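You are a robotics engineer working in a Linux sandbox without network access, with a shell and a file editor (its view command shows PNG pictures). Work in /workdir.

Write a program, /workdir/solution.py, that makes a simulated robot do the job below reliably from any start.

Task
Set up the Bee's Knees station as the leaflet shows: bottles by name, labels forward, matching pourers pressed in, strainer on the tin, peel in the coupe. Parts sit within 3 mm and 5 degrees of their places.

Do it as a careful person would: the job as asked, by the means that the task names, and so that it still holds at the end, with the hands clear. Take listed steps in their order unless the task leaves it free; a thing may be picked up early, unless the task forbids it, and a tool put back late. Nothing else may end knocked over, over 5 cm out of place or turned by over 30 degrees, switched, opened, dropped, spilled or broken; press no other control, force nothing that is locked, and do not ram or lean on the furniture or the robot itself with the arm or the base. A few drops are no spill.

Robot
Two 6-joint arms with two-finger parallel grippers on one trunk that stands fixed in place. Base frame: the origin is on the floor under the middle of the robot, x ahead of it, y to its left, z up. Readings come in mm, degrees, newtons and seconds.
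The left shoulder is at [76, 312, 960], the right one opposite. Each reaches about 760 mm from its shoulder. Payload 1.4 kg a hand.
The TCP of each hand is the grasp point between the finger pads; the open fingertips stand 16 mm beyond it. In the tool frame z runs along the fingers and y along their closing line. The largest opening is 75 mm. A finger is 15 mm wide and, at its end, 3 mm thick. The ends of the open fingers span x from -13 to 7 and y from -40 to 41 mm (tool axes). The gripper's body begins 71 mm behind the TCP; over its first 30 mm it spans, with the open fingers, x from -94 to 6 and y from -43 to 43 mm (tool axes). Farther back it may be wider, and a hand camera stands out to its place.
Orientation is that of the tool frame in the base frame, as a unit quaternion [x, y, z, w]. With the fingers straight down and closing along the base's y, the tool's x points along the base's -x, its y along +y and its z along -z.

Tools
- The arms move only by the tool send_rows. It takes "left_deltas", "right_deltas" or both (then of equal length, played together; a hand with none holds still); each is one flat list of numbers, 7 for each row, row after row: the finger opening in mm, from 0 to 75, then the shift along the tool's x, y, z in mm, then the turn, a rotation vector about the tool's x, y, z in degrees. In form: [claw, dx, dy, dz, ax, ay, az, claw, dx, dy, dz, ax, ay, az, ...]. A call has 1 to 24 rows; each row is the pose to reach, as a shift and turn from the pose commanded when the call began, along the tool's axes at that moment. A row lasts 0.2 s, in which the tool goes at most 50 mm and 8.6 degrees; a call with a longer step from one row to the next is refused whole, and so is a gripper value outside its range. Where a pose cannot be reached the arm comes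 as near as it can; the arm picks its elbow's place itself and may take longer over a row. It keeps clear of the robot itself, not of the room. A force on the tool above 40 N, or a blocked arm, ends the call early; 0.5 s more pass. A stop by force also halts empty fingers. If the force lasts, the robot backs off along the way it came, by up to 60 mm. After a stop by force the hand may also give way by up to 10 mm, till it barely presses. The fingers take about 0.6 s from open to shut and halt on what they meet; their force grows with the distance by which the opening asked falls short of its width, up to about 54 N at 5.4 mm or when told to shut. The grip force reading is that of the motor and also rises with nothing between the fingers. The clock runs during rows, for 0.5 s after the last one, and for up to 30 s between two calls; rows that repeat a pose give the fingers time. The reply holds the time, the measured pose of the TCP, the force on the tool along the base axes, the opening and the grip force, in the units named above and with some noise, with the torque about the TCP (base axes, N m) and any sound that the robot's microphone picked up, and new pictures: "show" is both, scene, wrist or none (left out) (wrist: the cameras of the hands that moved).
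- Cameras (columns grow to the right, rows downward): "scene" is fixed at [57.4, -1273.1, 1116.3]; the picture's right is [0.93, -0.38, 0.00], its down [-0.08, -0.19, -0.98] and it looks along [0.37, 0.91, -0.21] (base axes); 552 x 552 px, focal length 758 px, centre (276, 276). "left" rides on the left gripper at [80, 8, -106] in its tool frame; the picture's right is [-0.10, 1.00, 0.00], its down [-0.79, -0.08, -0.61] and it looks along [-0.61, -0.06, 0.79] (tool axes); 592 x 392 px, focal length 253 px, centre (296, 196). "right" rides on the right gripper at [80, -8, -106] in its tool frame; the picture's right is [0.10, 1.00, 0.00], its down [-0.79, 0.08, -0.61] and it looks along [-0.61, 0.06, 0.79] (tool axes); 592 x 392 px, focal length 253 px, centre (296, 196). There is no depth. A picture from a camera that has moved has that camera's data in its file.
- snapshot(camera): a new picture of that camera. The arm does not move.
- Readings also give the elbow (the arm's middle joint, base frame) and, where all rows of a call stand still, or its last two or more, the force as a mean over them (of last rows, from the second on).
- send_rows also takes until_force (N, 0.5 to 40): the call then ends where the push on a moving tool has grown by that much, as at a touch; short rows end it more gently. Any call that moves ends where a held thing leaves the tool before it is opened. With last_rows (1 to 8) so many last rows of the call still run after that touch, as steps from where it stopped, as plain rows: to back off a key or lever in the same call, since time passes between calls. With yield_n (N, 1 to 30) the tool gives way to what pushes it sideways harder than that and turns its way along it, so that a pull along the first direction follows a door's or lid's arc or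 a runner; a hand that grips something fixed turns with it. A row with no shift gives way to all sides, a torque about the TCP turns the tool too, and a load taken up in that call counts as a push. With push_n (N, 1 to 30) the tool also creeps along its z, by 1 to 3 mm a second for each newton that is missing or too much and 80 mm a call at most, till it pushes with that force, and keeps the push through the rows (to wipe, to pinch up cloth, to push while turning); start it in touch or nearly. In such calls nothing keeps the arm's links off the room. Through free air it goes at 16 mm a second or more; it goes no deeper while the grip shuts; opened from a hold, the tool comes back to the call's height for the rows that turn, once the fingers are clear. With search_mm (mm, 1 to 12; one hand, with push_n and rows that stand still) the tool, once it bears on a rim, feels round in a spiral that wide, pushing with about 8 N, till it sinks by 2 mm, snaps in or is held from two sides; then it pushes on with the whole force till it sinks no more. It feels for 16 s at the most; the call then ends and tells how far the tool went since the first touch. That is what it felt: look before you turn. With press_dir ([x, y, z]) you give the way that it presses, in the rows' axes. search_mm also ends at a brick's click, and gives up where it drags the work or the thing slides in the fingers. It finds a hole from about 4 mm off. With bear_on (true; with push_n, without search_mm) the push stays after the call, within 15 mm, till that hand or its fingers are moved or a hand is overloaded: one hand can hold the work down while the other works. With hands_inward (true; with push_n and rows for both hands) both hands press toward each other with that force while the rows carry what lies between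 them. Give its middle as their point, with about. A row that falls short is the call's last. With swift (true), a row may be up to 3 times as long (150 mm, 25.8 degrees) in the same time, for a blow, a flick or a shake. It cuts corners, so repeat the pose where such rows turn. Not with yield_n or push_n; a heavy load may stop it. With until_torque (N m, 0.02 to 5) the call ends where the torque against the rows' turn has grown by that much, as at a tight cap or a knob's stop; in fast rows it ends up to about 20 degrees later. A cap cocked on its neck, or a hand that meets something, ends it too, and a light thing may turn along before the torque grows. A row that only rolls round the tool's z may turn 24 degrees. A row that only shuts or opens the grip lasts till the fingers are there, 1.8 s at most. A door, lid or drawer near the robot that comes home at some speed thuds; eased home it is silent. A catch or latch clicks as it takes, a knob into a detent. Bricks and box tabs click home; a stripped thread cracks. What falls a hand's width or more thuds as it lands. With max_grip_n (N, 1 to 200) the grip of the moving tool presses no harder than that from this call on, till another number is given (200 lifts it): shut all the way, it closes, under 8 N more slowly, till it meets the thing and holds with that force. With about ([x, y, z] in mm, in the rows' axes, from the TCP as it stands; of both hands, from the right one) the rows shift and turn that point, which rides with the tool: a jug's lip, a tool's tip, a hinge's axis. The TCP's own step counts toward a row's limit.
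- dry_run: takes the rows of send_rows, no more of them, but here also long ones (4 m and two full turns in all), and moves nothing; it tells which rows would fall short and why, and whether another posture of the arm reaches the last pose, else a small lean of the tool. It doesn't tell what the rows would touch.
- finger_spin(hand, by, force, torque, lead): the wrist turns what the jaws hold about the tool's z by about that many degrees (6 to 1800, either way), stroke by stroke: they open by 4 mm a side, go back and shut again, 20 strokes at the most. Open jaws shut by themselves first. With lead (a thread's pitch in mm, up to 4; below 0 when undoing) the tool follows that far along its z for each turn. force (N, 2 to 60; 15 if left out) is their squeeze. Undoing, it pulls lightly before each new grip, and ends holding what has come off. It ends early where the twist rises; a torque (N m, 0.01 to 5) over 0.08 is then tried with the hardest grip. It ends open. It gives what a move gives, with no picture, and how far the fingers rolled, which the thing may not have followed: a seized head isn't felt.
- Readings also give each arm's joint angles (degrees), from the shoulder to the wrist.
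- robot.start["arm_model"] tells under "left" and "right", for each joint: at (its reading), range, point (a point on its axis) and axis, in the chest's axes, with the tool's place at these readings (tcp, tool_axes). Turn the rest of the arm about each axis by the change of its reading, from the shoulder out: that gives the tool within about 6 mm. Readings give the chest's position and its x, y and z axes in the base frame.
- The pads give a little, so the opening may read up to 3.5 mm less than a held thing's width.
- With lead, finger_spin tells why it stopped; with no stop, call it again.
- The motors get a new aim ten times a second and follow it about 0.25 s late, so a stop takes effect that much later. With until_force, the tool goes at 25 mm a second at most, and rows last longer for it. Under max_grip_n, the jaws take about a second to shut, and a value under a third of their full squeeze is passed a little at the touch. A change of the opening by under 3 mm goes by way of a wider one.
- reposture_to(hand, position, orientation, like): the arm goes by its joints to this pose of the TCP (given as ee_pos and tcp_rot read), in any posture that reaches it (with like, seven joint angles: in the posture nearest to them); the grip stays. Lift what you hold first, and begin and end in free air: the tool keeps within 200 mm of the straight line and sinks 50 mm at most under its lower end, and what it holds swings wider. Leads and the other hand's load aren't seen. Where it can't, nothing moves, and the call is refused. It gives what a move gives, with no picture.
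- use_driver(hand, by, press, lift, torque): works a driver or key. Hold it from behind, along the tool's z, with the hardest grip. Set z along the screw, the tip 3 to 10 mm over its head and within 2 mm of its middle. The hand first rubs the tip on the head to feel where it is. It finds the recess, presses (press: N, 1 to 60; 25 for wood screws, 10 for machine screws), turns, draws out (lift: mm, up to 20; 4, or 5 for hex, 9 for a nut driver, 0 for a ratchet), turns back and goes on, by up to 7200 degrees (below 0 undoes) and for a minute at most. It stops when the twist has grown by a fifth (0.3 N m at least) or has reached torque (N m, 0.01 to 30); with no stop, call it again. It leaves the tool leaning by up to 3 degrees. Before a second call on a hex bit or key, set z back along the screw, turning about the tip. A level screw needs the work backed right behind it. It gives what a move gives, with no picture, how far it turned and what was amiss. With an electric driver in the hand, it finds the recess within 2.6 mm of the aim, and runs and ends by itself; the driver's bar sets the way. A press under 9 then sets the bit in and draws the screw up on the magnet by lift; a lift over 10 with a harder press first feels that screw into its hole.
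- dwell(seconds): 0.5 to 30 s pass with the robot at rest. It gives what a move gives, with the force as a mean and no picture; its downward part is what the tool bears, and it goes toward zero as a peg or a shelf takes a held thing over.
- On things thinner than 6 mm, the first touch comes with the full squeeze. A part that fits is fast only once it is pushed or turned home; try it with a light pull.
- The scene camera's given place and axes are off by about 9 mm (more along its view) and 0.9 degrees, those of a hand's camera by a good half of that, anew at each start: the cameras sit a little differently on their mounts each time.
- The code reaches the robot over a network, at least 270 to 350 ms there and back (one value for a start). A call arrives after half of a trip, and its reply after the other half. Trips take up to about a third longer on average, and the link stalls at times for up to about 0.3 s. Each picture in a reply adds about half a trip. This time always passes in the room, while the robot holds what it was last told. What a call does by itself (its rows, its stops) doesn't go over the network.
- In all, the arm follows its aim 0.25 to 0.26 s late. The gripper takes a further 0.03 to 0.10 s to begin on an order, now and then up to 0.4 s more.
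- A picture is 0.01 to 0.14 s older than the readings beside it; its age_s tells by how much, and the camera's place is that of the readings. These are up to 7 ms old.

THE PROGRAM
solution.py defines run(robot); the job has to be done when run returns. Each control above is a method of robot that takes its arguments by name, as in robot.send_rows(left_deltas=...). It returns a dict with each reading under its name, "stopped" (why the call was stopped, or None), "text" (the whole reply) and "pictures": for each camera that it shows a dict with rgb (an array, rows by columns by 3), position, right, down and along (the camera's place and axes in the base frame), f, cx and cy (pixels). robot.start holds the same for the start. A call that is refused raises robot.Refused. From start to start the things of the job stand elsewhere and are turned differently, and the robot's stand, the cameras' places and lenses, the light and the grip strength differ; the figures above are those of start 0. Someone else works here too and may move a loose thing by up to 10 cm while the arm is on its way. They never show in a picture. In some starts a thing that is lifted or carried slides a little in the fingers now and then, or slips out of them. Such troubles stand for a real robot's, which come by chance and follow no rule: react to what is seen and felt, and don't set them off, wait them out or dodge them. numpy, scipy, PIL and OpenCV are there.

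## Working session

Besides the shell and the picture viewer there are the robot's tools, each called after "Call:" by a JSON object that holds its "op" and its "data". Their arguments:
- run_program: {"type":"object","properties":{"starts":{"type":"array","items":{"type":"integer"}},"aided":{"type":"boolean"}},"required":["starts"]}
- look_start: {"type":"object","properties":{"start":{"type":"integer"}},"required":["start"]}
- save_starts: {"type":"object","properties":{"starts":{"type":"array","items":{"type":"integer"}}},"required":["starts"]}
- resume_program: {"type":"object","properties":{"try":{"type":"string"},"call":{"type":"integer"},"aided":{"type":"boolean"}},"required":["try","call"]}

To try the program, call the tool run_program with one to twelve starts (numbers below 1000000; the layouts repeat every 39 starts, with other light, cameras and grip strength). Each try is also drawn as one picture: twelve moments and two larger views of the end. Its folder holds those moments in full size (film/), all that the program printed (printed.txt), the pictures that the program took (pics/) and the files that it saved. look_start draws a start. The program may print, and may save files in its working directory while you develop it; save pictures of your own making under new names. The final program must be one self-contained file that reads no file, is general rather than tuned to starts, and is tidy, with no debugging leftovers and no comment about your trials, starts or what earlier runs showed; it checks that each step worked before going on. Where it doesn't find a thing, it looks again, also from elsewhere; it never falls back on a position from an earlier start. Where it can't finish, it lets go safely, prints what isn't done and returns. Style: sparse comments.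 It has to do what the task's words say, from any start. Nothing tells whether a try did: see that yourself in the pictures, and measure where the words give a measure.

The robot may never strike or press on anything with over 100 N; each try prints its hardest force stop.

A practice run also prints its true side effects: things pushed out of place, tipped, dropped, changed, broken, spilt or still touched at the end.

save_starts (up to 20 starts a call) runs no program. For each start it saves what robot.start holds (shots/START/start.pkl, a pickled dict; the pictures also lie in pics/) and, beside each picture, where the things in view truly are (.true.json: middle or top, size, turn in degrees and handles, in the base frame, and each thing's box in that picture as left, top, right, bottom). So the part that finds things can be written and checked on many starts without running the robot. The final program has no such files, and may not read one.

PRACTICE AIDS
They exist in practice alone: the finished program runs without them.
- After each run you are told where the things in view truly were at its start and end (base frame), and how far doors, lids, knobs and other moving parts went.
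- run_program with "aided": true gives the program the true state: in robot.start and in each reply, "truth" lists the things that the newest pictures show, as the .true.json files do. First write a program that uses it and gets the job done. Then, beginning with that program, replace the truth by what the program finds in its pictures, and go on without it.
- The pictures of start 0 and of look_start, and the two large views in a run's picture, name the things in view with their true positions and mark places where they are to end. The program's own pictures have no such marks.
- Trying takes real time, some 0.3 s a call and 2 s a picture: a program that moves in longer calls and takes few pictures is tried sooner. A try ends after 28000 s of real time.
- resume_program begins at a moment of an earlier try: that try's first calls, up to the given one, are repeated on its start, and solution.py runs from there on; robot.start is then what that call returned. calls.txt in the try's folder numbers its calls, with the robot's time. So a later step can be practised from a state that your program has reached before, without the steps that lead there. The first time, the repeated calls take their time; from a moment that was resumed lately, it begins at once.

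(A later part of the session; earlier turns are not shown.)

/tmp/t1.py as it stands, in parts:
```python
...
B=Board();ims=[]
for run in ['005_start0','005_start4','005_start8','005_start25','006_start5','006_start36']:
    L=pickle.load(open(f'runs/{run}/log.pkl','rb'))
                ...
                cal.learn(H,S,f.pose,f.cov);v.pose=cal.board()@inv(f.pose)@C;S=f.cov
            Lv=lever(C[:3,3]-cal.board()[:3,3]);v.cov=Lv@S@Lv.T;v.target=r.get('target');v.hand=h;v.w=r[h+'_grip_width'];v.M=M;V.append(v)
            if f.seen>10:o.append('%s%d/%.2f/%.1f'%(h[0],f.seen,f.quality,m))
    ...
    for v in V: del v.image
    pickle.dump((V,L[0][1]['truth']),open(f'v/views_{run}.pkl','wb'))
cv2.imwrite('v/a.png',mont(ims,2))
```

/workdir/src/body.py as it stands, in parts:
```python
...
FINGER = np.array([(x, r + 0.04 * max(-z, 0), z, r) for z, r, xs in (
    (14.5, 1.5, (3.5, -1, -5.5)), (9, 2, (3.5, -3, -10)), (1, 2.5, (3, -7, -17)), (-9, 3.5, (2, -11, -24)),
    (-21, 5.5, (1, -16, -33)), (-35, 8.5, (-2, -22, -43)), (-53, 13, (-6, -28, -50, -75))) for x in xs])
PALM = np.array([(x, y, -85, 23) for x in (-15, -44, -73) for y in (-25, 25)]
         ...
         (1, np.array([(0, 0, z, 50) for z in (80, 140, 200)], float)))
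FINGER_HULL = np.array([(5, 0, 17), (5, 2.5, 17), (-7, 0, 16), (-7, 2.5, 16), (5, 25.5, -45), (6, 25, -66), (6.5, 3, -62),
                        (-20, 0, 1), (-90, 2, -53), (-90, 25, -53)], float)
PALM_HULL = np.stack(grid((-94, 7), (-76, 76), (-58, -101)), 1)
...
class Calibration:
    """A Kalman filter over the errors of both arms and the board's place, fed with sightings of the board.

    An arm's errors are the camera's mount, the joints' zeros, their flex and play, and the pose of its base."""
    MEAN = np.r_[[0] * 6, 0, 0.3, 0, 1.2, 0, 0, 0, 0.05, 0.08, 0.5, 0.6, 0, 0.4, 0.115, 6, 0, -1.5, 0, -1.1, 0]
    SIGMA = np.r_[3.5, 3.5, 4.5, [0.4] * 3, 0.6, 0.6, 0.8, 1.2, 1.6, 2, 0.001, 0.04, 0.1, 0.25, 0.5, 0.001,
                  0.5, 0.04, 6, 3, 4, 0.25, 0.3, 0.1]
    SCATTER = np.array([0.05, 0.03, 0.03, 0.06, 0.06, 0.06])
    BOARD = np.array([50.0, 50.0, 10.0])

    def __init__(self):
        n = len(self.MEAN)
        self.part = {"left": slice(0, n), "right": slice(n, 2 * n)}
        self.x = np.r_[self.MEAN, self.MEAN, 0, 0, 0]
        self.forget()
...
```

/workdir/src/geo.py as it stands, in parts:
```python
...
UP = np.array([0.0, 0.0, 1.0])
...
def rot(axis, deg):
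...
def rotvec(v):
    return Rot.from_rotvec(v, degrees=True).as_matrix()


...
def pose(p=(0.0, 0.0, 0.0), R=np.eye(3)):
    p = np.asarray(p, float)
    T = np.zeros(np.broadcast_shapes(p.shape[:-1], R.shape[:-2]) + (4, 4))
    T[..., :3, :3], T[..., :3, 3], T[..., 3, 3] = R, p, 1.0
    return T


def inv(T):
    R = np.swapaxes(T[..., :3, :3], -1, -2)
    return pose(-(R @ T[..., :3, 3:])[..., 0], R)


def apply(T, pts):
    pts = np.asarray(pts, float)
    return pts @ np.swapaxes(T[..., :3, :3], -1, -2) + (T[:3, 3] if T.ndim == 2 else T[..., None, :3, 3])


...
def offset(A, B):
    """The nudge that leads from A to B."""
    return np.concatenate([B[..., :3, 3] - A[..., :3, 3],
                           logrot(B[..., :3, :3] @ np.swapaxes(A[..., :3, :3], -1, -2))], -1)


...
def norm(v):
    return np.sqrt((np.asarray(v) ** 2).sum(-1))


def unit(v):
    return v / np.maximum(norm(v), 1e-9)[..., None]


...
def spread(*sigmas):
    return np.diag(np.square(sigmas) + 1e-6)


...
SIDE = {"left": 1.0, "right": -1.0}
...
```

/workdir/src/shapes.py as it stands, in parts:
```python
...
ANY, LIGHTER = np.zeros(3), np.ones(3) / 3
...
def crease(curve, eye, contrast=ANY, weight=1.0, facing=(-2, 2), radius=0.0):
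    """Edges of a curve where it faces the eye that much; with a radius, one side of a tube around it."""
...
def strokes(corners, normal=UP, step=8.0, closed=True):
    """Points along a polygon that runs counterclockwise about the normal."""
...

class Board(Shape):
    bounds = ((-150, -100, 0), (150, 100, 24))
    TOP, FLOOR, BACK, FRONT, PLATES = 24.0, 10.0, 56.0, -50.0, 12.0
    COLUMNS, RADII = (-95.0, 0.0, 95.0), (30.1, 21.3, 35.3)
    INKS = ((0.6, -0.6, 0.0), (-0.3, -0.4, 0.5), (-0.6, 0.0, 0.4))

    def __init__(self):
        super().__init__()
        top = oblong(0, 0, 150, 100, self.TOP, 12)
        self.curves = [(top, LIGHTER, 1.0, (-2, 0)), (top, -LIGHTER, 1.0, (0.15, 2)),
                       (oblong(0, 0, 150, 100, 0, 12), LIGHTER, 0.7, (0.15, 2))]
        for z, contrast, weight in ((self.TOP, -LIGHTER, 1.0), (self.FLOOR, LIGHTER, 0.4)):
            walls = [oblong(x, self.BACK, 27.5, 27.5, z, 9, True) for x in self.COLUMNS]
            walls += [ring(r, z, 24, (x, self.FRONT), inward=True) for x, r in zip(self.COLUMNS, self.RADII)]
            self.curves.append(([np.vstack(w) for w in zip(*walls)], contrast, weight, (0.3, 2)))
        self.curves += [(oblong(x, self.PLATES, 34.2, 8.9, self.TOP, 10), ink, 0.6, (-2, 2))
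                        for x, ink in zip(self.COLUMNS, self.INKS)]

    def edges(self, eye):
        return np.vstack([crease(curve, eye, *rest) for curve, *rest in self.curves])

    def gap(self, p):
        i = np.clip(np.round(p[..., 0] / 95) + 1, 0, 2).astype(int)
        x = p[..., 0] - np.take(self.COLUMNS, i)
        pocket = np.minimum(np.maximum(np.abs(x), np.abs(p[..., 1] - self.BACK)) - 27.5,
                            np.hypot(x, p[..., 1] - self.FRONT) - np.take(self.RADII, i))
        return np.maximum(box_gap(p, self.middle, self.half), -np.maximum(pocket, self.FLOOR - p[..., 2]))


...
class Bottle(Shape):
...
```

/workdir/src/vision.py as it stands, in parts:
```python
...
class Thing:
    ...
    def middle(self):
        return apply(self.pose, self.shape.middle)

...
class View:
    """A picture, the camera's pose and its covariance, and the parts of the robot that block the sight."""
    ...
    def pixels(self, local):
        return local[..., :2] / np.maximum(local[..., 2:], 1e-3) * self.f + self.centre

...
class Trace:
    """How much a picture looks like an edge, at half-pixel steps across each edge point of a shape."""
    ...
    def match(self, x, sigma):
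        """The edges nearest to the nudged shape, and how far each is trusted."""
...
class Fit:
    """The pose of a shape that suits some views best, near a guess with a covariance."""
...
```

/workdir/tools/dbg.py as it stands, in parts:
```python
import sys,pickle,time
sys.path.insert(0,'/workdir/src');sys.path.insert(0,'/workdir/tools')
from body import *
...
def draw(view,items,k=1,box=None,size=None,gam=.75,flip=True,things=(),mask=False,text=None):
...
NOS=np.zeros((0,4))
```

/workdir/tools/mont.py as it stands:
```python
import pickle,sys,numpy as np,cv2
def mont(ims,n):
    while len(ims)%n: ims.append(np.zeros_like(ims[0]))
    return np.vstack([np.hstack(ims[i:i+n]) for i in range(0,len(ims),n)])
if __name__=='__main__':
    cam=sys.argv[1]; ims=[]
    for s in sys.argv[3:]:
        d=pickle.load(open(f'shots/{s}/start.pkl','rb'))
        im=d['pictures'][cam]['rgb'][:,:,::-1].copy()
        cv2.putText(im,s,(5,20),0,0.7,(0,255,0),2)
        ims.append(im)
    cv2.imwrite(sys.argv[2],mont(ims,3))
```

View /workdir/v/a.png

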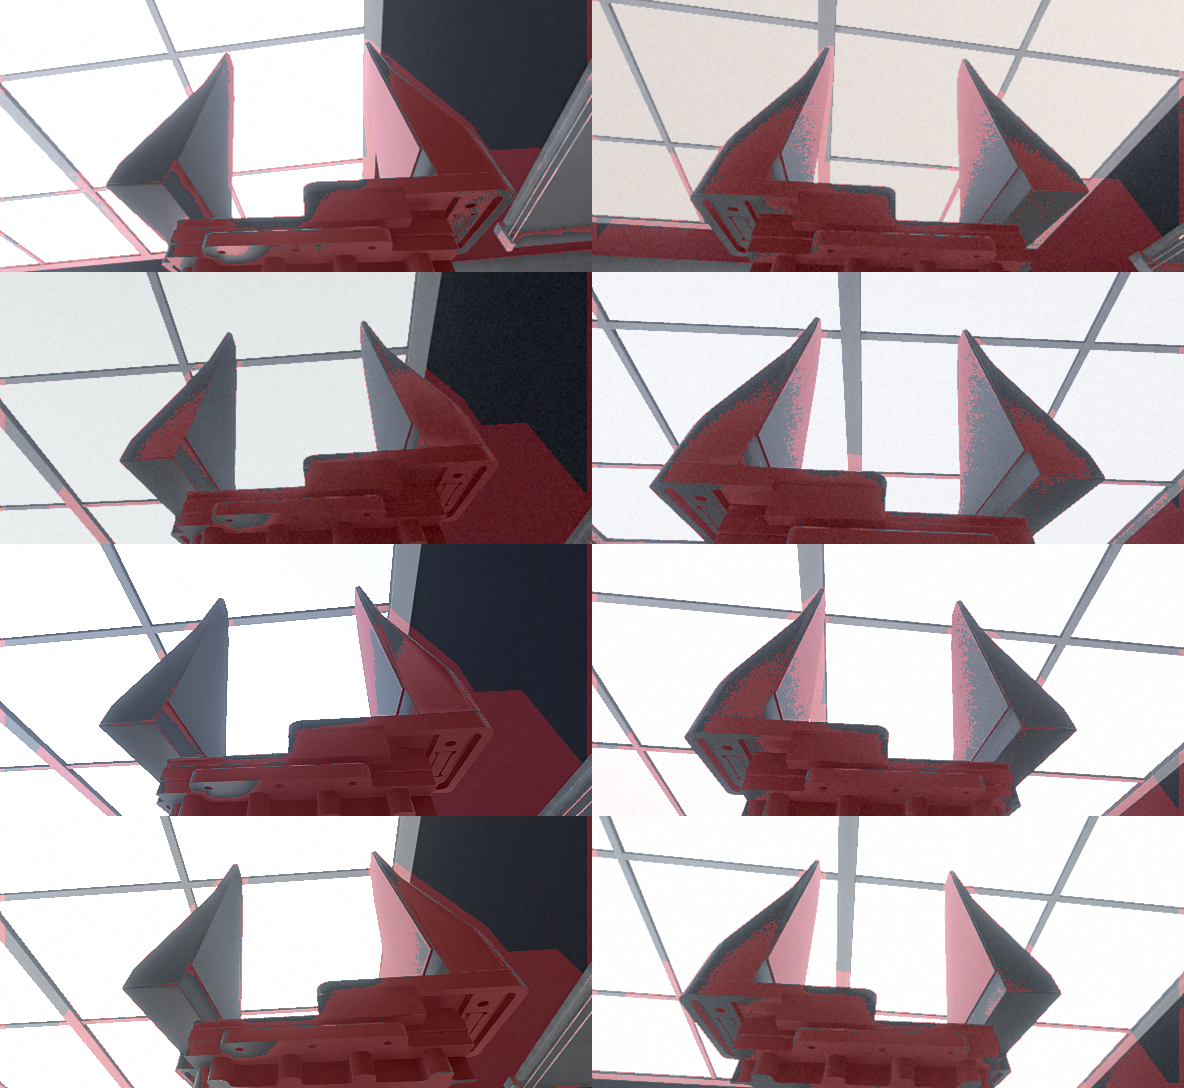

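```bash
cd /workdir; sed -i 's/0, 0.05, 0.08, 0.5, 0.6, 0, 0.4, 0.115, 6, 0, -1.5, 0, -1.1, 0\]/0, 0.04, 0.07, 0.35, 1.3, 0, 0.35, 0.11, 8, 0, -1.5, 0, -1.0, 0]/; s/0.001, 0.04, 0.1, 0.25, 0.5, 0.001,/0.001, 0.03, 0.06, 0.15, 0.4, 0.001,/; s/0.5, 0.04, 6, 3, 4, 0.25, 0.3, 0.1\]/0.4, 0.04, 8, 4, 4, 0.3, 0.4, 0.2]/' src/body.py
sed -i 's/v.M=M;V.append(v)/v.M=M;v.mx=cal.x[cal.part[h]][:6];v.mP=cal.P[cal.part[h],cal.part[h]][:6,:6];V.append(v)/' /tmp/t1.py; python /tmp/t1.py >/dev/null
cat > /tmp/t2.py <<'E'
import sys;sys.path.insert(0,'/workdir/tools')
from dbg import *
from scipy.optimize import least_squares
class F:
    def __init__(s,g,w,side):
        outer=np.array([(5,g[0],15),(5,g[1],0),(5,g[2],-14),(4,g[3],-26),(3,g[4],-38)])
        inner=np.array([(-7,g[5],14),(-20,g[6],0),(-45,g[7],-28)])
        s.c=[]
        for k in (1,-1):
            for line,o,n in ((outer,1,5),(inner,-1,5)):
                l=(line+(0,w/2,0))*(1,k,1)
                for a,b in zip(l,l[1:]):
                    s.c.append((a+np.outer((np.arange(n)+.5)/n,b-a),np.tile(unit(b-a),(n,1)),np.tile((0,k*o,0.),(n,1))))
        y=(w/2-np.linspace(5,28,8))*side
        s.c.append((np.c_[np.full(8,4.7),y,np.full(8,g[8])],np.tile((0,1.,0),(8,1)),np.tile(UP,(8,1))))
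    def edges(s,eye): return np.vstack([crease(c,eye,LIGHTER) for c in s.c])
G=[]
for run in ['005_start0','005_start4','005_start8','005_start25']:
    V,_=pickle.load(open(f'v/views_{run}.pkl','rb'))
    for h in SIDE:
        W=[v for v in V if v.hand==h];G.append((h,W[0].M,W[-1].mx,np.linalg.cholesky(np.linalg.inv(W[-1].mP)).T,W[:4]))
g=np.array([2.3,5,8,12,20,0,0,1.5,-62.]);x=np.r_[g,np.concatenate([a[2] for a in G])];n=len(g)
st=lambda m:pose(m[:3],rotvec(m[3:]))
for sg in (3,2,1,.6,.5):
    D=[]
    for i,(h,M,m,Li,W) in enumerate(G):
        for v in W:
            u=View(dict(rgb=v.rgb,f=252.7,cx=296,cy=196),M@st(x[n+6*i:n+6*i+6]),np.zeros((6,6)),[],NOS);u.open[:]=1;u.shows=lambda p,t:np.ones(len(p),bool)
            t=Trace(u,F(x[:n],v.w,SIDE[h]),np.eye(4),np.zeros((6,6)),[],8);at,tr=t.match(np.zeros(6),sg)
            tr=tr*(t.strength[np.arange(len(at)),np.int32(2*(at+8)+.5)]>25)
            D.append((i,v.w,u,t.uv+at[:,None]*t.n,t.n,np.sqrt(tr)))
    def res(x):
        o=[]
        for i,w,u,uv,nn,tr in D:
            C=G[i][1]@st(x[n+6*i:n+6*i+6]);P=np.vstack([c[0] for c in F(x[:n],w,SIDE[G[i][0]]).c])
            o.append(((u.pixels(apply(inv(C),P))-uv)*nn).sum(1)*tr)
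        return np.r_[np.concatenate(o),np.concatenate([a[3]@(x[n+6*i:n+6*i+6]-a[2]) for i,a in enumerate(G)]),(x[:n]-g)/3]
    r=least_squares(res,x,max_nfev=2);x=r.x;print(x[:n])
e=r.fun[:68*32].reshape(8,4,68);w=np.array([d[5] for d in D]).reshape(8,4,68)
for k in (0,1):
  for j in (0,3): print(k,j,e[k::2,j].mean(0).round(1).tolist(),(w[k::2,j]>.5).mean())
print(np.sqrt((e**2).mean()))
for i,a in enumerate(G):
    print(x[n+6*i:n+6*i+6]-a[2], apply(a[1]@st(a[2])@inv(a[1]@st(x[n+6*i:n+6*i+6])),[0,0,0]),[v.w for v in a[4]])
E
python /tmp/t2.py
```

```text
[  2.44   4.83   7.96  13.4   18.92   0.21   0.31   1.83 -63.92]
[  2.28   4.8    7.6   13.36  18.93   0.26   0.34   1.9  -64.36]
[  2.68   5.29   8.14  14.24  19.78   0.33   0.42   2.06 -63.89]
[  3.27   5.85   8.85  15.15  20.62   0.38   0.5    2.18 -63.24]
[  3.52   6.05   9.2   15.51  20.97   0.37   0.51   2.21 -62.88]
0 0 [-0.2, -0.2, -0.3, -0.4, -0.3, -0.3, -0.1, 0.1, 0.0, -0.1, -0.2, -0.2, -0.2, -0.1, -0.1, 0.0, 0.0, 0.0, 0.0, 0.0, -0.0, 0.0, 0.0, 0.0, 0.0, 0.2, 0.1, 0.1, -0.0, -0.0, -0.4, -0.4, -0.4, -0.4, -0.4, -0.4, -0.3, -0.2, -0.1, -0.2, -0.4, -0.4, -0.4, -0.3, -0.4, -0.4, -0.4, -0.4, -0.3, -0.3, 0.3, 0.2, 0.2, 0.0, -0.0, 0.3, 0.2, 0.2, 0.3, 0.0, -0.2, -0.0, -0.2, -0.0, 0.1, -0.0, 0.2, 0.1] 0.6213235294117647
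0 3 [0.3, 0.3, 0.3, 0.3, 0.3, 0.2, 0.2, 0.2, 0.2, 0.2, 0.3, 0.3, 0.3, 0.2, 0.2, 0.2, 0.2, 0.2, 0.2, 0.2, 0.0, 0.0, 0.0, 0.0, 0.0, 0.0, 0.0, 0.0, -0.1, -0.1, 0.3, 0.3, 0.3, 0.3, 0.3, 0.3, 0.2, 0.3, 0.2, 0.2, 0.3, 0.3, 0.3, 0.3, 0.2, 0.2, 0.2, 0.2, 0.3, 0.3, 0.0, 0.0, 0.0, 0.0, 0.0, 0.0, 0.0, 0.0, -0.1, -0.1, 0.0, 0.0, 0.0, 0.0, 0.0, 0.0, 0.1, -0.2] 0.029411764705882353
1 0 [-0.3, -0.2, -0.2, -0.4, -0.3, -0.3, -0.2, -0.1, -0.2, -0.3, -0.4, -0.4, -0.4, -0.4, -0.4, -0.3, -0.4, -0.4, -0.3, -0.3, 0.0, -0.1, -0.1, -0.1, -0.1, 0.1, 0.0, -0.3, 0.1, -0.2, -0.4, -0.4, -0.4, -0.4, -0.4, -0.4, -0.4, -0.3, -0.3, -0.3, -0.4, -0.4, -0.4, -0.4, -0.4, -0.4, -0.3, -0.3, -0.3, -0.2, 0.2, 0.2, 0.1, 0.1, 0.2, 0.2, 0.2, 0.2, 0.2, 0.3, -0.2, -0.3, -0.1, 0.1, -0.1, 0.0, -0.1, 0.1] 0.5404411764705882
1 3 [0.3, 0.3, 0.2, 0.2, 0.2, 0.3, 0.3, 0.2, 0.3, 0.3, 0.3, 0.3, 0.3, 0.3, 0.3, 0.3, 0.3, 0.3, 0.3, 0.3, 0.0, 0.0, 0.0, 0.0, 0.0, 0.0, 0.0, 0.0, -0.1, -0.1, 0.3, 0.3, 0.2, 0.2, 0.3, 0.3, 0.2, 0.2, 0.2, 0.3, 0.3, 0.3, 0.2, 0.2, 0.1, 0.1, 0.1, 0.1, 0.1, 0.1, 0.0, 0.0, 0.0, 0.0, 0.0, 0.0, 0.0, 0.0, -0.1, -0.1, 0.0, 0.0, 0.0, 0.0, 0.0, 0.0, 0.3, 0.2] 0.029411764705882353
0.26897923397514234
[-1.41  0.02  0.44  0.03  0.3  -0.34] [ 0.15  0.73 -0.39] [74.9, 49.9, 25.0, 0.0]
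[ 0.15  0.51  0.76  0.09 -0.08  0.11] [ 0.72 -0.03 -0.41] [74.9, 49.9, 25.0, 0.0]
[ 1.02  0.04 -0.34 -0.03 -0.15  0.1 ] [-0.06 -0.66  0.33] [74.9, 50.2, 25.1, 0.0]
[ 2.05  1.74 -0.97  0.09 -0.41  0.45] [ 0.52 -1.21  1.71] [74.9, 50.2, 25.1, 0.0]
[ 0.7   0.28  0.13  0.03 -0.16  0.19] [ 0.25 -0.3   0.03] [75.0, 50.0, 25.0, 0.0]
[ 0.77  0.67 -0.25  0.03 -0.13  0.15] [ 0.29 -0.5   0.57] [75.0, 50.0, 25.0, 0.0]
[ 2.21  0.43 -0.05  0.01 -0.38  0.36] [ 0.45 -1.32  0.28] [74.9, 49.9, 25.0, 0.0]
[ 1.62  1.43 -0.5   0.08 -0.29  0.3 ] [ 0.56 -0.99  1.15] [74.9, 49.9, 25.0, 0.0]
```

```bash
cd /workdir; sed -i 's/outer=np.array(.*/outer=np.array([(g[9],g[0],15),(g[10],g[1],0),(g[11],g[2],-14),(g[12],g[3],-26),(g[13],g[4],-38)])/; s/inner=np.array(.*/inner=np.array([(g[14],g[5],14),(g[15],g[6],0),(g[16],g[7],-28)])/; s/g=np.array(\[2.3,5,8,12,20,0,0,1.5,-62.\])/g=np.array([2.3,5,8,12,20,0,0,1.5,-62.,3,3,3,2,1,-7,-20,-45])/; s/for sg in (3,2,1,.6,.5)/for sg in (4,3,2,1.5,1,.6,.5)/; s/max_nfev=2/max_nfev=3/' /tmp/t2.py; python /tmp/t2.py
```

```text
[  1.44   3.8    7.04  12.79  14.25   0.02   0.24   1.67 -61.52   9.06   8.78   9.12   7.01  10.46  -5.27 -19.05 -42.7 ]
[  1.35   4.02   6.42  11.9   15.99  -0.01   0.11   1.63 -61.6    8.81   8.84   9.12   8.7    9.44  -4.51 -17.41 -41.86]
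[  1.33   3.97   6.42  11.44  16.35   0.03   0.08   1.64 -61.75   8.74   8.89   9.     9.02   9.12  -4.44 -17.05 -41.72]
[  1.31   3.97   6.42  11.35  16.41   0.04   0.06   1.7  -61.77   8.76   8.89   8.99   9.09   9.06  -4.45 -16.94 -41.91]
[  1.31   3.97   6.4   11.31  16.44   0.06   0.06   1.77 -61.79   8.75   8.87   9.     9.13   9.02  -4.46 -16.93 -42.25]
[  1.31   3.96   6.38  11.26  16.48   0.08   0.07   1.87 -61.82   8.73   8.85   9.     9.16   8.97  -4.6  -17.01 -42.78]
[  1.33   3.96   6.38  11.21  16.53   0.11   0.09   1.92 -61.83   8.69   8.85   9.     9.21   8.92  -4.75 -17.13 -43.05]
0 0 [0.1, 0.1, 0.2, 0.1, 0.2, 0.2, 0.1, 0.1, 0.2, 0.1, 0.1, 0.1, 0.1, 0.0, 0.1, 0.0, 0.1, 0.0, 0.0, 0.0, -0.2, -0.3, -0.2, -0.2, -0.3, -0.1, -0.2, -0.2, -0.2, -0.2, 0.2, 0.2, 0.2, 0.3, 0.2, 0.2, 0.2, 0.2, 0.2, 0.2, 0.2, 0.2, 0.2, 0.2, 0.2, 0.2, 0.3, 0.3, 0.3, 0.2, 0.2, 0.1, 0.1, 0.1, -0.1, 0.2, 0.2, 0.1, 0.3, 0.1, -0.2, -0.0, -0.2, 0.0, 0.0, -0.0, 0.1, 0.1] 0.7536764705882353
0 3 [0.2, 0.3, 0.3, 0.3, 0.2, 0.2, 0.1, 0.1, 0.1, 0.1, 0.2, 0.2, 0.3, 0.2, 0.2, 0.2, 0.2, 0.3, 0.3, 0.3, 0.0, 0.0, 0.0, 0.0, 0.0, 0.0, 0.0, 0.0, -0.1, -0.1, 0.1, 0.4, 0.4, 0.4, 0.4, 0.4, 0.3, 0.4, 0.4, 0.4, 0.3, 0.4, 0.4, 0.4, 0.4, 0.4, 0.4, 0.4, 0.5, 0.5, 0.0, 0.0, 0.0, 0.0, 0.0, 0.0, 0.0, 0.0, -0.1, -0.1, 0.0, 0.0, 0.0, 0.0, 0.0, 0.0, 0.2, -0.1] 0.4889705882352941
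1 0 [0.2, 0.3, 0.3, 0.2, 0.3, 0.3, 0.2, 0.3, 0.4, 0.2, 0.3, 0.3, 0.3, 0.4, 0.4, 0.4, 0.4, 0.3, 0.4, 0.4, -0.0, -0.0, -0.1, -0.1, -0.1, -0.1, -0.0, -0.3, 0.1, -0.2, 0.0, -0.1, -0.0, -0.1, 0.0, 0.1, 0.1, 0.0, 0.1, -0.1, -0.2, -0.1, -0.1, -0.1, -0.2, -0.1, -0.1, -0.2, -0.2, -0.3, -0.0, -0.1, -0.1, -0.0, 0.0, 0.0, 0.0, 0.1, 0.1, 0.2, -0.2, -0.4, -0.1, -0.1, -0.1, 0.0, -0.1, 0.2] 0.8602941176470589
1 3 [0.2, 0.4, 0.4, 0.3, 0.3, 0.3, 0.3, 0.4, 0.4, 0.3, 0.3, 0.3, 0.4, 0.3, 0.4, 0.3, 0.4, 0.4, 0.4, 0.4, 0.0, 0.0, 0.0, 0.0, 0.0, 0.0, 0.0, 0.0, -0.1, -0.1, 0.1, 0.3, 0.3, 0.3, 0.3, 0.3, 0.3, 0.3, 0.3, 0.3, 0.3, 0.3, 0.3, 0.3, 0.3, 0.3, 0.4, 0.4, 0.4, 0.4, 0.0, 0.0, 0.0, 0.0, 0.0, 0.0, 0.0, 0.0, -0.1, -0.1, 0.0, 0.0, 0.0, 0.0, 0.0, 0.0, 0.4, 0.1] 0.5294117647058824
0.2701810564943129
[-1.6  -0.82  0.91  0.01  0.26 -0.21] [-0.22  0.99 -1.24] [74.9, 49.9, 25.0, 0.0]
[ 1.12 -0.19  1.33  0.08 -0.26  0.29] [ 0.49 -0.55 -1.29] [74.9, 49.9, 25.0, 0.0]
[ 0.34 -0.71  0.19 -0.05 -0.02 -0.01] [-0.33 -0.32 -0.51] [74.9, 50.2, 25.1, 0.0]
[ 2.35  0.91 -0.46  0.08 -0.39  0.34] [ 0.17 -1.51  0.82] [74.9, 50.2, 25.1, 0.0]
[-0.18 -0.74  0.27 -0.04 -0.01  0.05] [-0.37  0.16 -0.61] [75.0, 50.0, 25.0, 0.0]
[ 1.33 -0.08  0.31  0.01 -0.18  0.18] [ 0.02 -0.91 -0.31] [75.0, 50.0, 25.0, 0.0]
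[ 2.05 -0.54  0.12 -0.04 -0.37  0.37] [-0.12 -1.23 -0.38] [74.9, 49.9, 25.0, 0.0]
[ 2.06  0.55 -0.16  0.04 -0.36  0.36] [ 0.12 -1.23  0.41] [74.9, 49.9, 25.0, 0.0]
```

```bash
cd /workdir; sed -i 's/W\[:4\]/W[:4:3]/; s/68\*32\].reshape(8,4,68)/68*16].reshape(8,2,68)/; s/reshape(8,4,68)/reshape(8,2,68)/; s/for j in (0,3)/for j in (0,1)/' /tmp/t2.py; python /tmp/t2.py | tail -14 | cut -c1-250
```

```text
[  1.05   3.69   6.21  11.06  16.26   0.22  -0.07   1.33 -61.8    8.75   8.93   8.92   9.06   8.82  -5.41 -16.69 -41.21]
0 0 [0.1, -0.0, -0.0, -0.1, 0.0, 0.0, 0.0, 0.1, 0.2, 0.0, 0.0, 0.0, -0.0, -0.1, -0.0, -0.1, 0.0, 0.0, 0.0, 0.0, -0.2, -0.3, -0.3, -0.3, -0.3, -0.2, -0.2, -0.2, -0.2, -0.1, 0.1, -0.1, -0.1, -0.1, 0.0, -0.0, 0.0, -0.0, -0.0, -0.1, -0.0, -0.0, -0.1, -0.
0 1 [0.2, 0.1, 0.0, 0.1, 0.0, 0.0, -0.0, -0.1, -0.0, -0.0, 0.1, 0.1, 0.1, 0.0, -0.1, -0.0, -0.0, -0.0, -0.0, -0.1, 0.0, 0.0, 0.0, 0.0, 0.0, 0.0, 0.0, 0.0, -0.1, -0.1, 0.1, 0.1, -0.0, 0.0, 0.1, 0.0, 0.0, 0.1, 0.1, 0.0, 0.1, 0.2, 0.2, 0.2, 0.2, 0.2, 0.
1 0 [0.1, 0.2, 0.1, 0.0, 0.1, 0.2, 0.1, 0.2, 0.2, 0.0, 0.2, 0.1, 0.1, 0.2, 0.2, 0.3, 0.2, 0.1, 0.1, 0.2, 0.0, 0.0, -0.1, -0.0, -0.1, -0.1, -0.0, -0.3, -0.0, -0.2, -0.1, -0.4, -0.3, -0.4, -0.3, -0.2, -0.3, -0.3, -0.4, -0.4, -0.5, -0.5, -0.5, -0.5, -0.
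1 1 [0.2, 0.1, 0.1, 0.1, 0.1, 0.1, 0.1, 0.1, 0.1, 0.1, 0.1, 0.1, 0.1, 0.0, 0.1, 0.0, 0.1, 0.1, 0.0, 0.0, 0.0, 0.0, 0.0, 0.0, 0.0, 0.0, 0.0, 0.0, -0.1, -0.1, 0.1, -0.0, -0.1, -0.0, 0.1, 0.2, 0.1, -0.0, -0.0, 0.0, -0.0, 0.0, -0.0, -0.0, -0.1, -0.1, 0.0
0.21636187751866767
[-2.02 -0.94  0.76 -0.01  0.41 -0.42] [-0.37  1.05 -1.16] [74.9, 0.0]
[ 1.25 -0.18  1.18  0.07 -0.3   0.35] [ 0.43 -0.58 -1.15] [74.9, 0.0]
[ 0.2  -0.6   0.36 -0.03  0.   -0.03] [-0.18 -0.23 -0.61] [74.9, 0.0]
[ 2.36  0.94 -0.34  0.08 -0.41  0.39] [ 0.26 -1.48  0.74] [74.9, 0.0]
[-0.38 -0.69  0.33 -0.03  0.04 -0.02] [-0.31  0.26 -0.65] [75.0, 0.0]
[ 1.43 -0.11  0.24  0.   -0.24  0.26] [-0.03 -0.87 -0.26] [75.0, 0.0]
[ 1.65 -0.56  0.11 -0.04 -0.27  0.25] [-0.16 -1.05 -0.38] [74.9, 0.0]
[ 2.03  0.54 -0.1   0.04 -0.36  0.36] [ 0.15 -1.2   0.34] [74.9, 0.0]
```

```bash
cd /workdir; python - <<'E'
import re
s=open('src/body.py').read()
s=s.replace('''    (14.5, 1.5, (3.5, -1, -5.5)), (9, 2, (3.5, -3, -10)), (1, 2.5, (3, -7, -17)), (-9, 3.5, (2, -11, -24)),
    (-21, 5.5, (1, -16, -33)), (-35, 8.5, (-2, -22, -43)), (-53, 13, (-6, -28, -50, -75))) for x in xs])''','''    (14.5, 1.5, (5.5, 0, -5.5)), (9, 2, (5, -2, -10)), (1, 2.5, (5, -6, -16)), (-9, 3.5, (4, -10, -24)),
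    (-21, 5.5, (3, -15, -33)), (-35, 8.5, (1, -21, -43)), (-53, 13, (-3, -27, -51, -75))) for x in xs])''')
s=s.replace('''[(5, 0, 17), (5, 2.5, 17), (-7, 0, 16), (-7, 2.5, 16), (5, 25.5, -45), (6, 25, -66), (6.5, 3, -62),
                        (-20, 0, 1), (-90, 2, -53), (-90, 25, -53)]''','''[(7, 0, 17), (7, 2, 17), (-7, 0, 16), (-7, 2.5, 16), (9, 22, -47), (9, 24, -66), (9, 3, -62),
                        (-20, 0, 1), (-90, 2, -53), (-90, 25, -53)]''')
s=s.replace("[0.4] * 3","[0.45] * 3")
open('src/body.py','w').write(s)
s=open('src/shapes.py').read()
s=s.replace('''class Board(Shape):''','''class ShutFingers(Shape):
    OUTLINE = np.array([(8.9, 1.05, 15), (8.9, 3.7, 0), (8.9, 6.2, -14), (8.9, 11.05, -26), (8.9, 16.25, -38)])

    def edges(self, eye):
        return np.vstack([crease(strokes(self.OUTLINE * (1, s, 1), (-s, 0, 0), 4, False), eye, weight=0.3) for s in (1, -1)])


class Board(Shape):''')
open('src/shapes.py','w').write(s)
E
cat >> tools/dbg.py <<'E'
NAMES={'station board':'board','gin service bottle':'gin bottle','lemon service bottle':'lemon bottle','honey service bottle':'honey bottle','gold shaking tin':'tin','gold strainer':'strainer','gold jigger':'jigger','service coupe':'coupe','lemon peel curl':'peel','green pourer':'green pourer','yellow pourer':'yellow pourer','orange pourer':'orange pourer','pourer holder':'holder'}
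def shape_of(n):
    if 'bottle' in n:
        b=Bottle(ANY);b.labelled=True;return b
    return globals()[n.split()[-1].capitalize()]()
def true_pose(t):
    n=NAMES.get(t['name'],'leaflet');R=rot('z',t['yaw'])
    off={'pourer':(-1,0,41.5),'strainer':(37,0,6),'peel':(0,0,8)}.get(n.split()[-1],(0,0,t['size'][2]/2))
    return pose(t['centre']-R@off,R)
def load_views(run):
    V,tr=pickle.load(open(f'v/views_{run}.pkl','rb'))
    for v in V: v.image=cv2.GaussianBlur(v.rgb.astype(np.float32),(0,0),.6)
    th={}
    for t in tr:
        n=NAMES.get(t['name']) or ('leaflet' if 'leaflet' in t['name'] and abs(t['centre'][1])<300 else None)
        if n: th[n]=Thing(n,shape_of(n),true_pose(t))
    return V,th
E
cat > /tmp/t3.py <<'E'
import sys;sys.path.insert(0,'/workdir/tools')
from dbg import *
ims=[]
for a in sys.argv[2:]:
    run,n=a.split(':');V,th=load_views('006_start'+run);t=th[[k for k in th if n in k][0]];oth=[o for o in th.values() if o is not t]
    f=Fit(t.shape,t.pose,spread(2,2,.2,.1,.1,0 if t.shape.round else 2),V,oth)
    print(a,offset(t.pose,f.pose),f.quality,f.seen)
    tr=sorted(f.traces,key=lambda r:norm(r.view.pose[:3,3]-t.middle())/r.weight.sum()**.5)[:int(sys.argv[1])]
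    ims+=[draw(r.view,[(t.shape,f.pose)],box='auto',size=440,things=oth) for r in tr]
cv2.imwrite('v/a.png',mont(ims,4))
E
python /tmp/t3.py 4 5:gin 5:lemon 5:honey
```

```text
5:gin [-0.84  0.31  0.6  -0.12 -0.17  0.18] 0.5464456568916191 3592.7999999999997
5:lemon [-0.48  0.46  1.1  -0.03 -0.06 -1.04] 0.4784992992601535 1774.2000000000003
5:honey [-0.34  0.97  0.95  0.07 -0.16  0.94] 0.40912933293952275 2218.8
```

View /workdir/v/a.png

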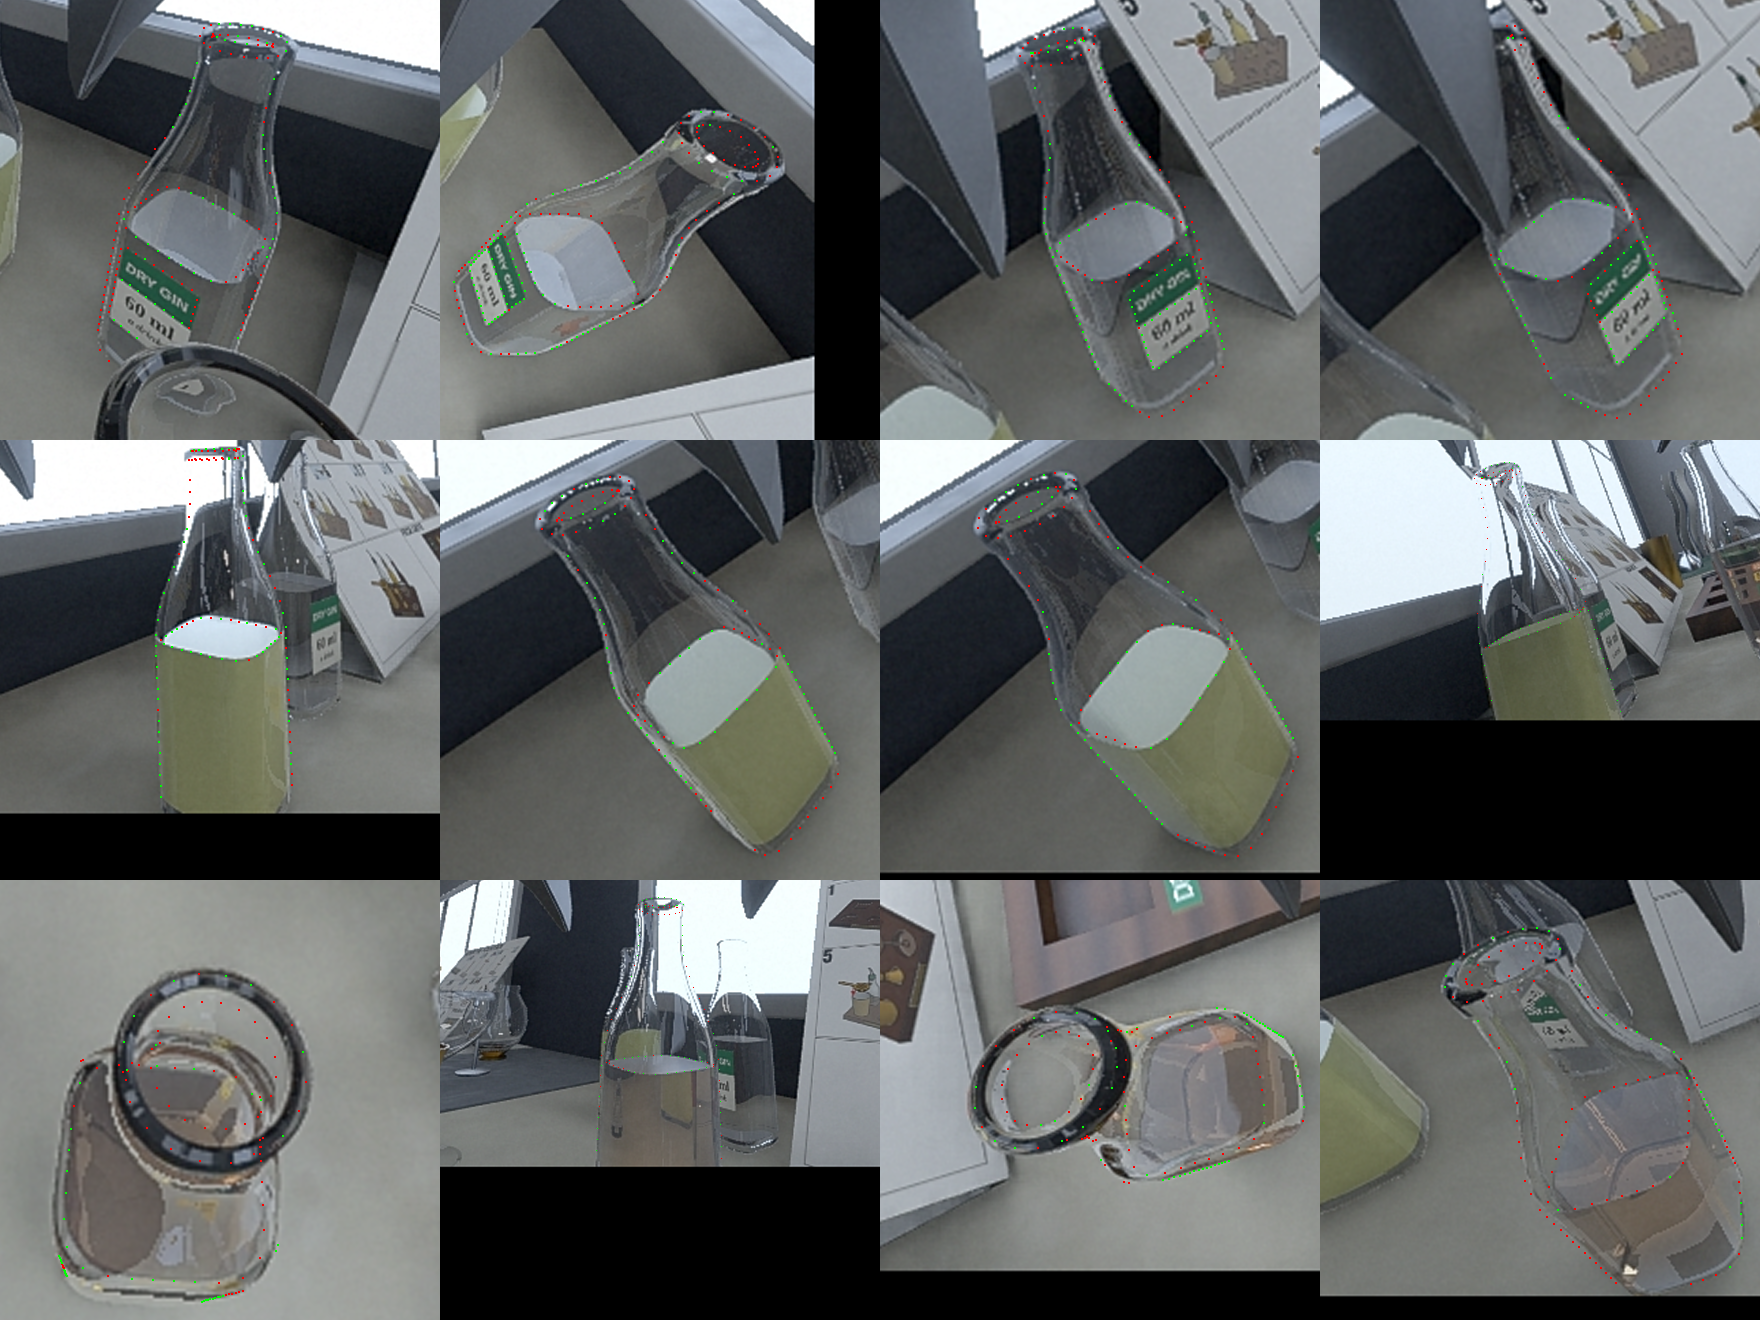

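```bash
cd /workdir; python /tmp/t3.py 2 5:jigger 5:coupe 5:tin 5:yellow 36:strainer 36:peel 36:green 36:holder
```

```text
5:jigger [-0.14  0.57  0.71 -0.12 -0.03 -0.  ] 0.5045262546590735 1125.4
5:coupe [-0.19  0.35  0.32 -0.04 -0.04  0.  ] 0.3394674518681407 1105.5
5:tin [ 1.87 -1.31  1.04 -0.14 -0.23  0.  ] 0.4327257576334901 1830.6999999999994
5:yellow [ 0.15 -0.41  0.62 -0.1  -0.31 -0.48] 0.4147138761814436 1329.6000000000001
36:strainer [-2.09  0.56  0.96 -0.24 -0.55  0.05] 0.51091673604459 2129.0
36:peel [-2.18 -1.42  0.18 -0.   -0.    1.86] 0.04189754354274213 871.3999999999999
36:green [-1.53  0.31  0.82  0.12 -0.18  2.08] 0.4236169321518469 2605.900000000001
36:holder [-1.44 -0.65  0.59 -0.18 -0.1   0.01] 0.6096746964927371 1026.0
```

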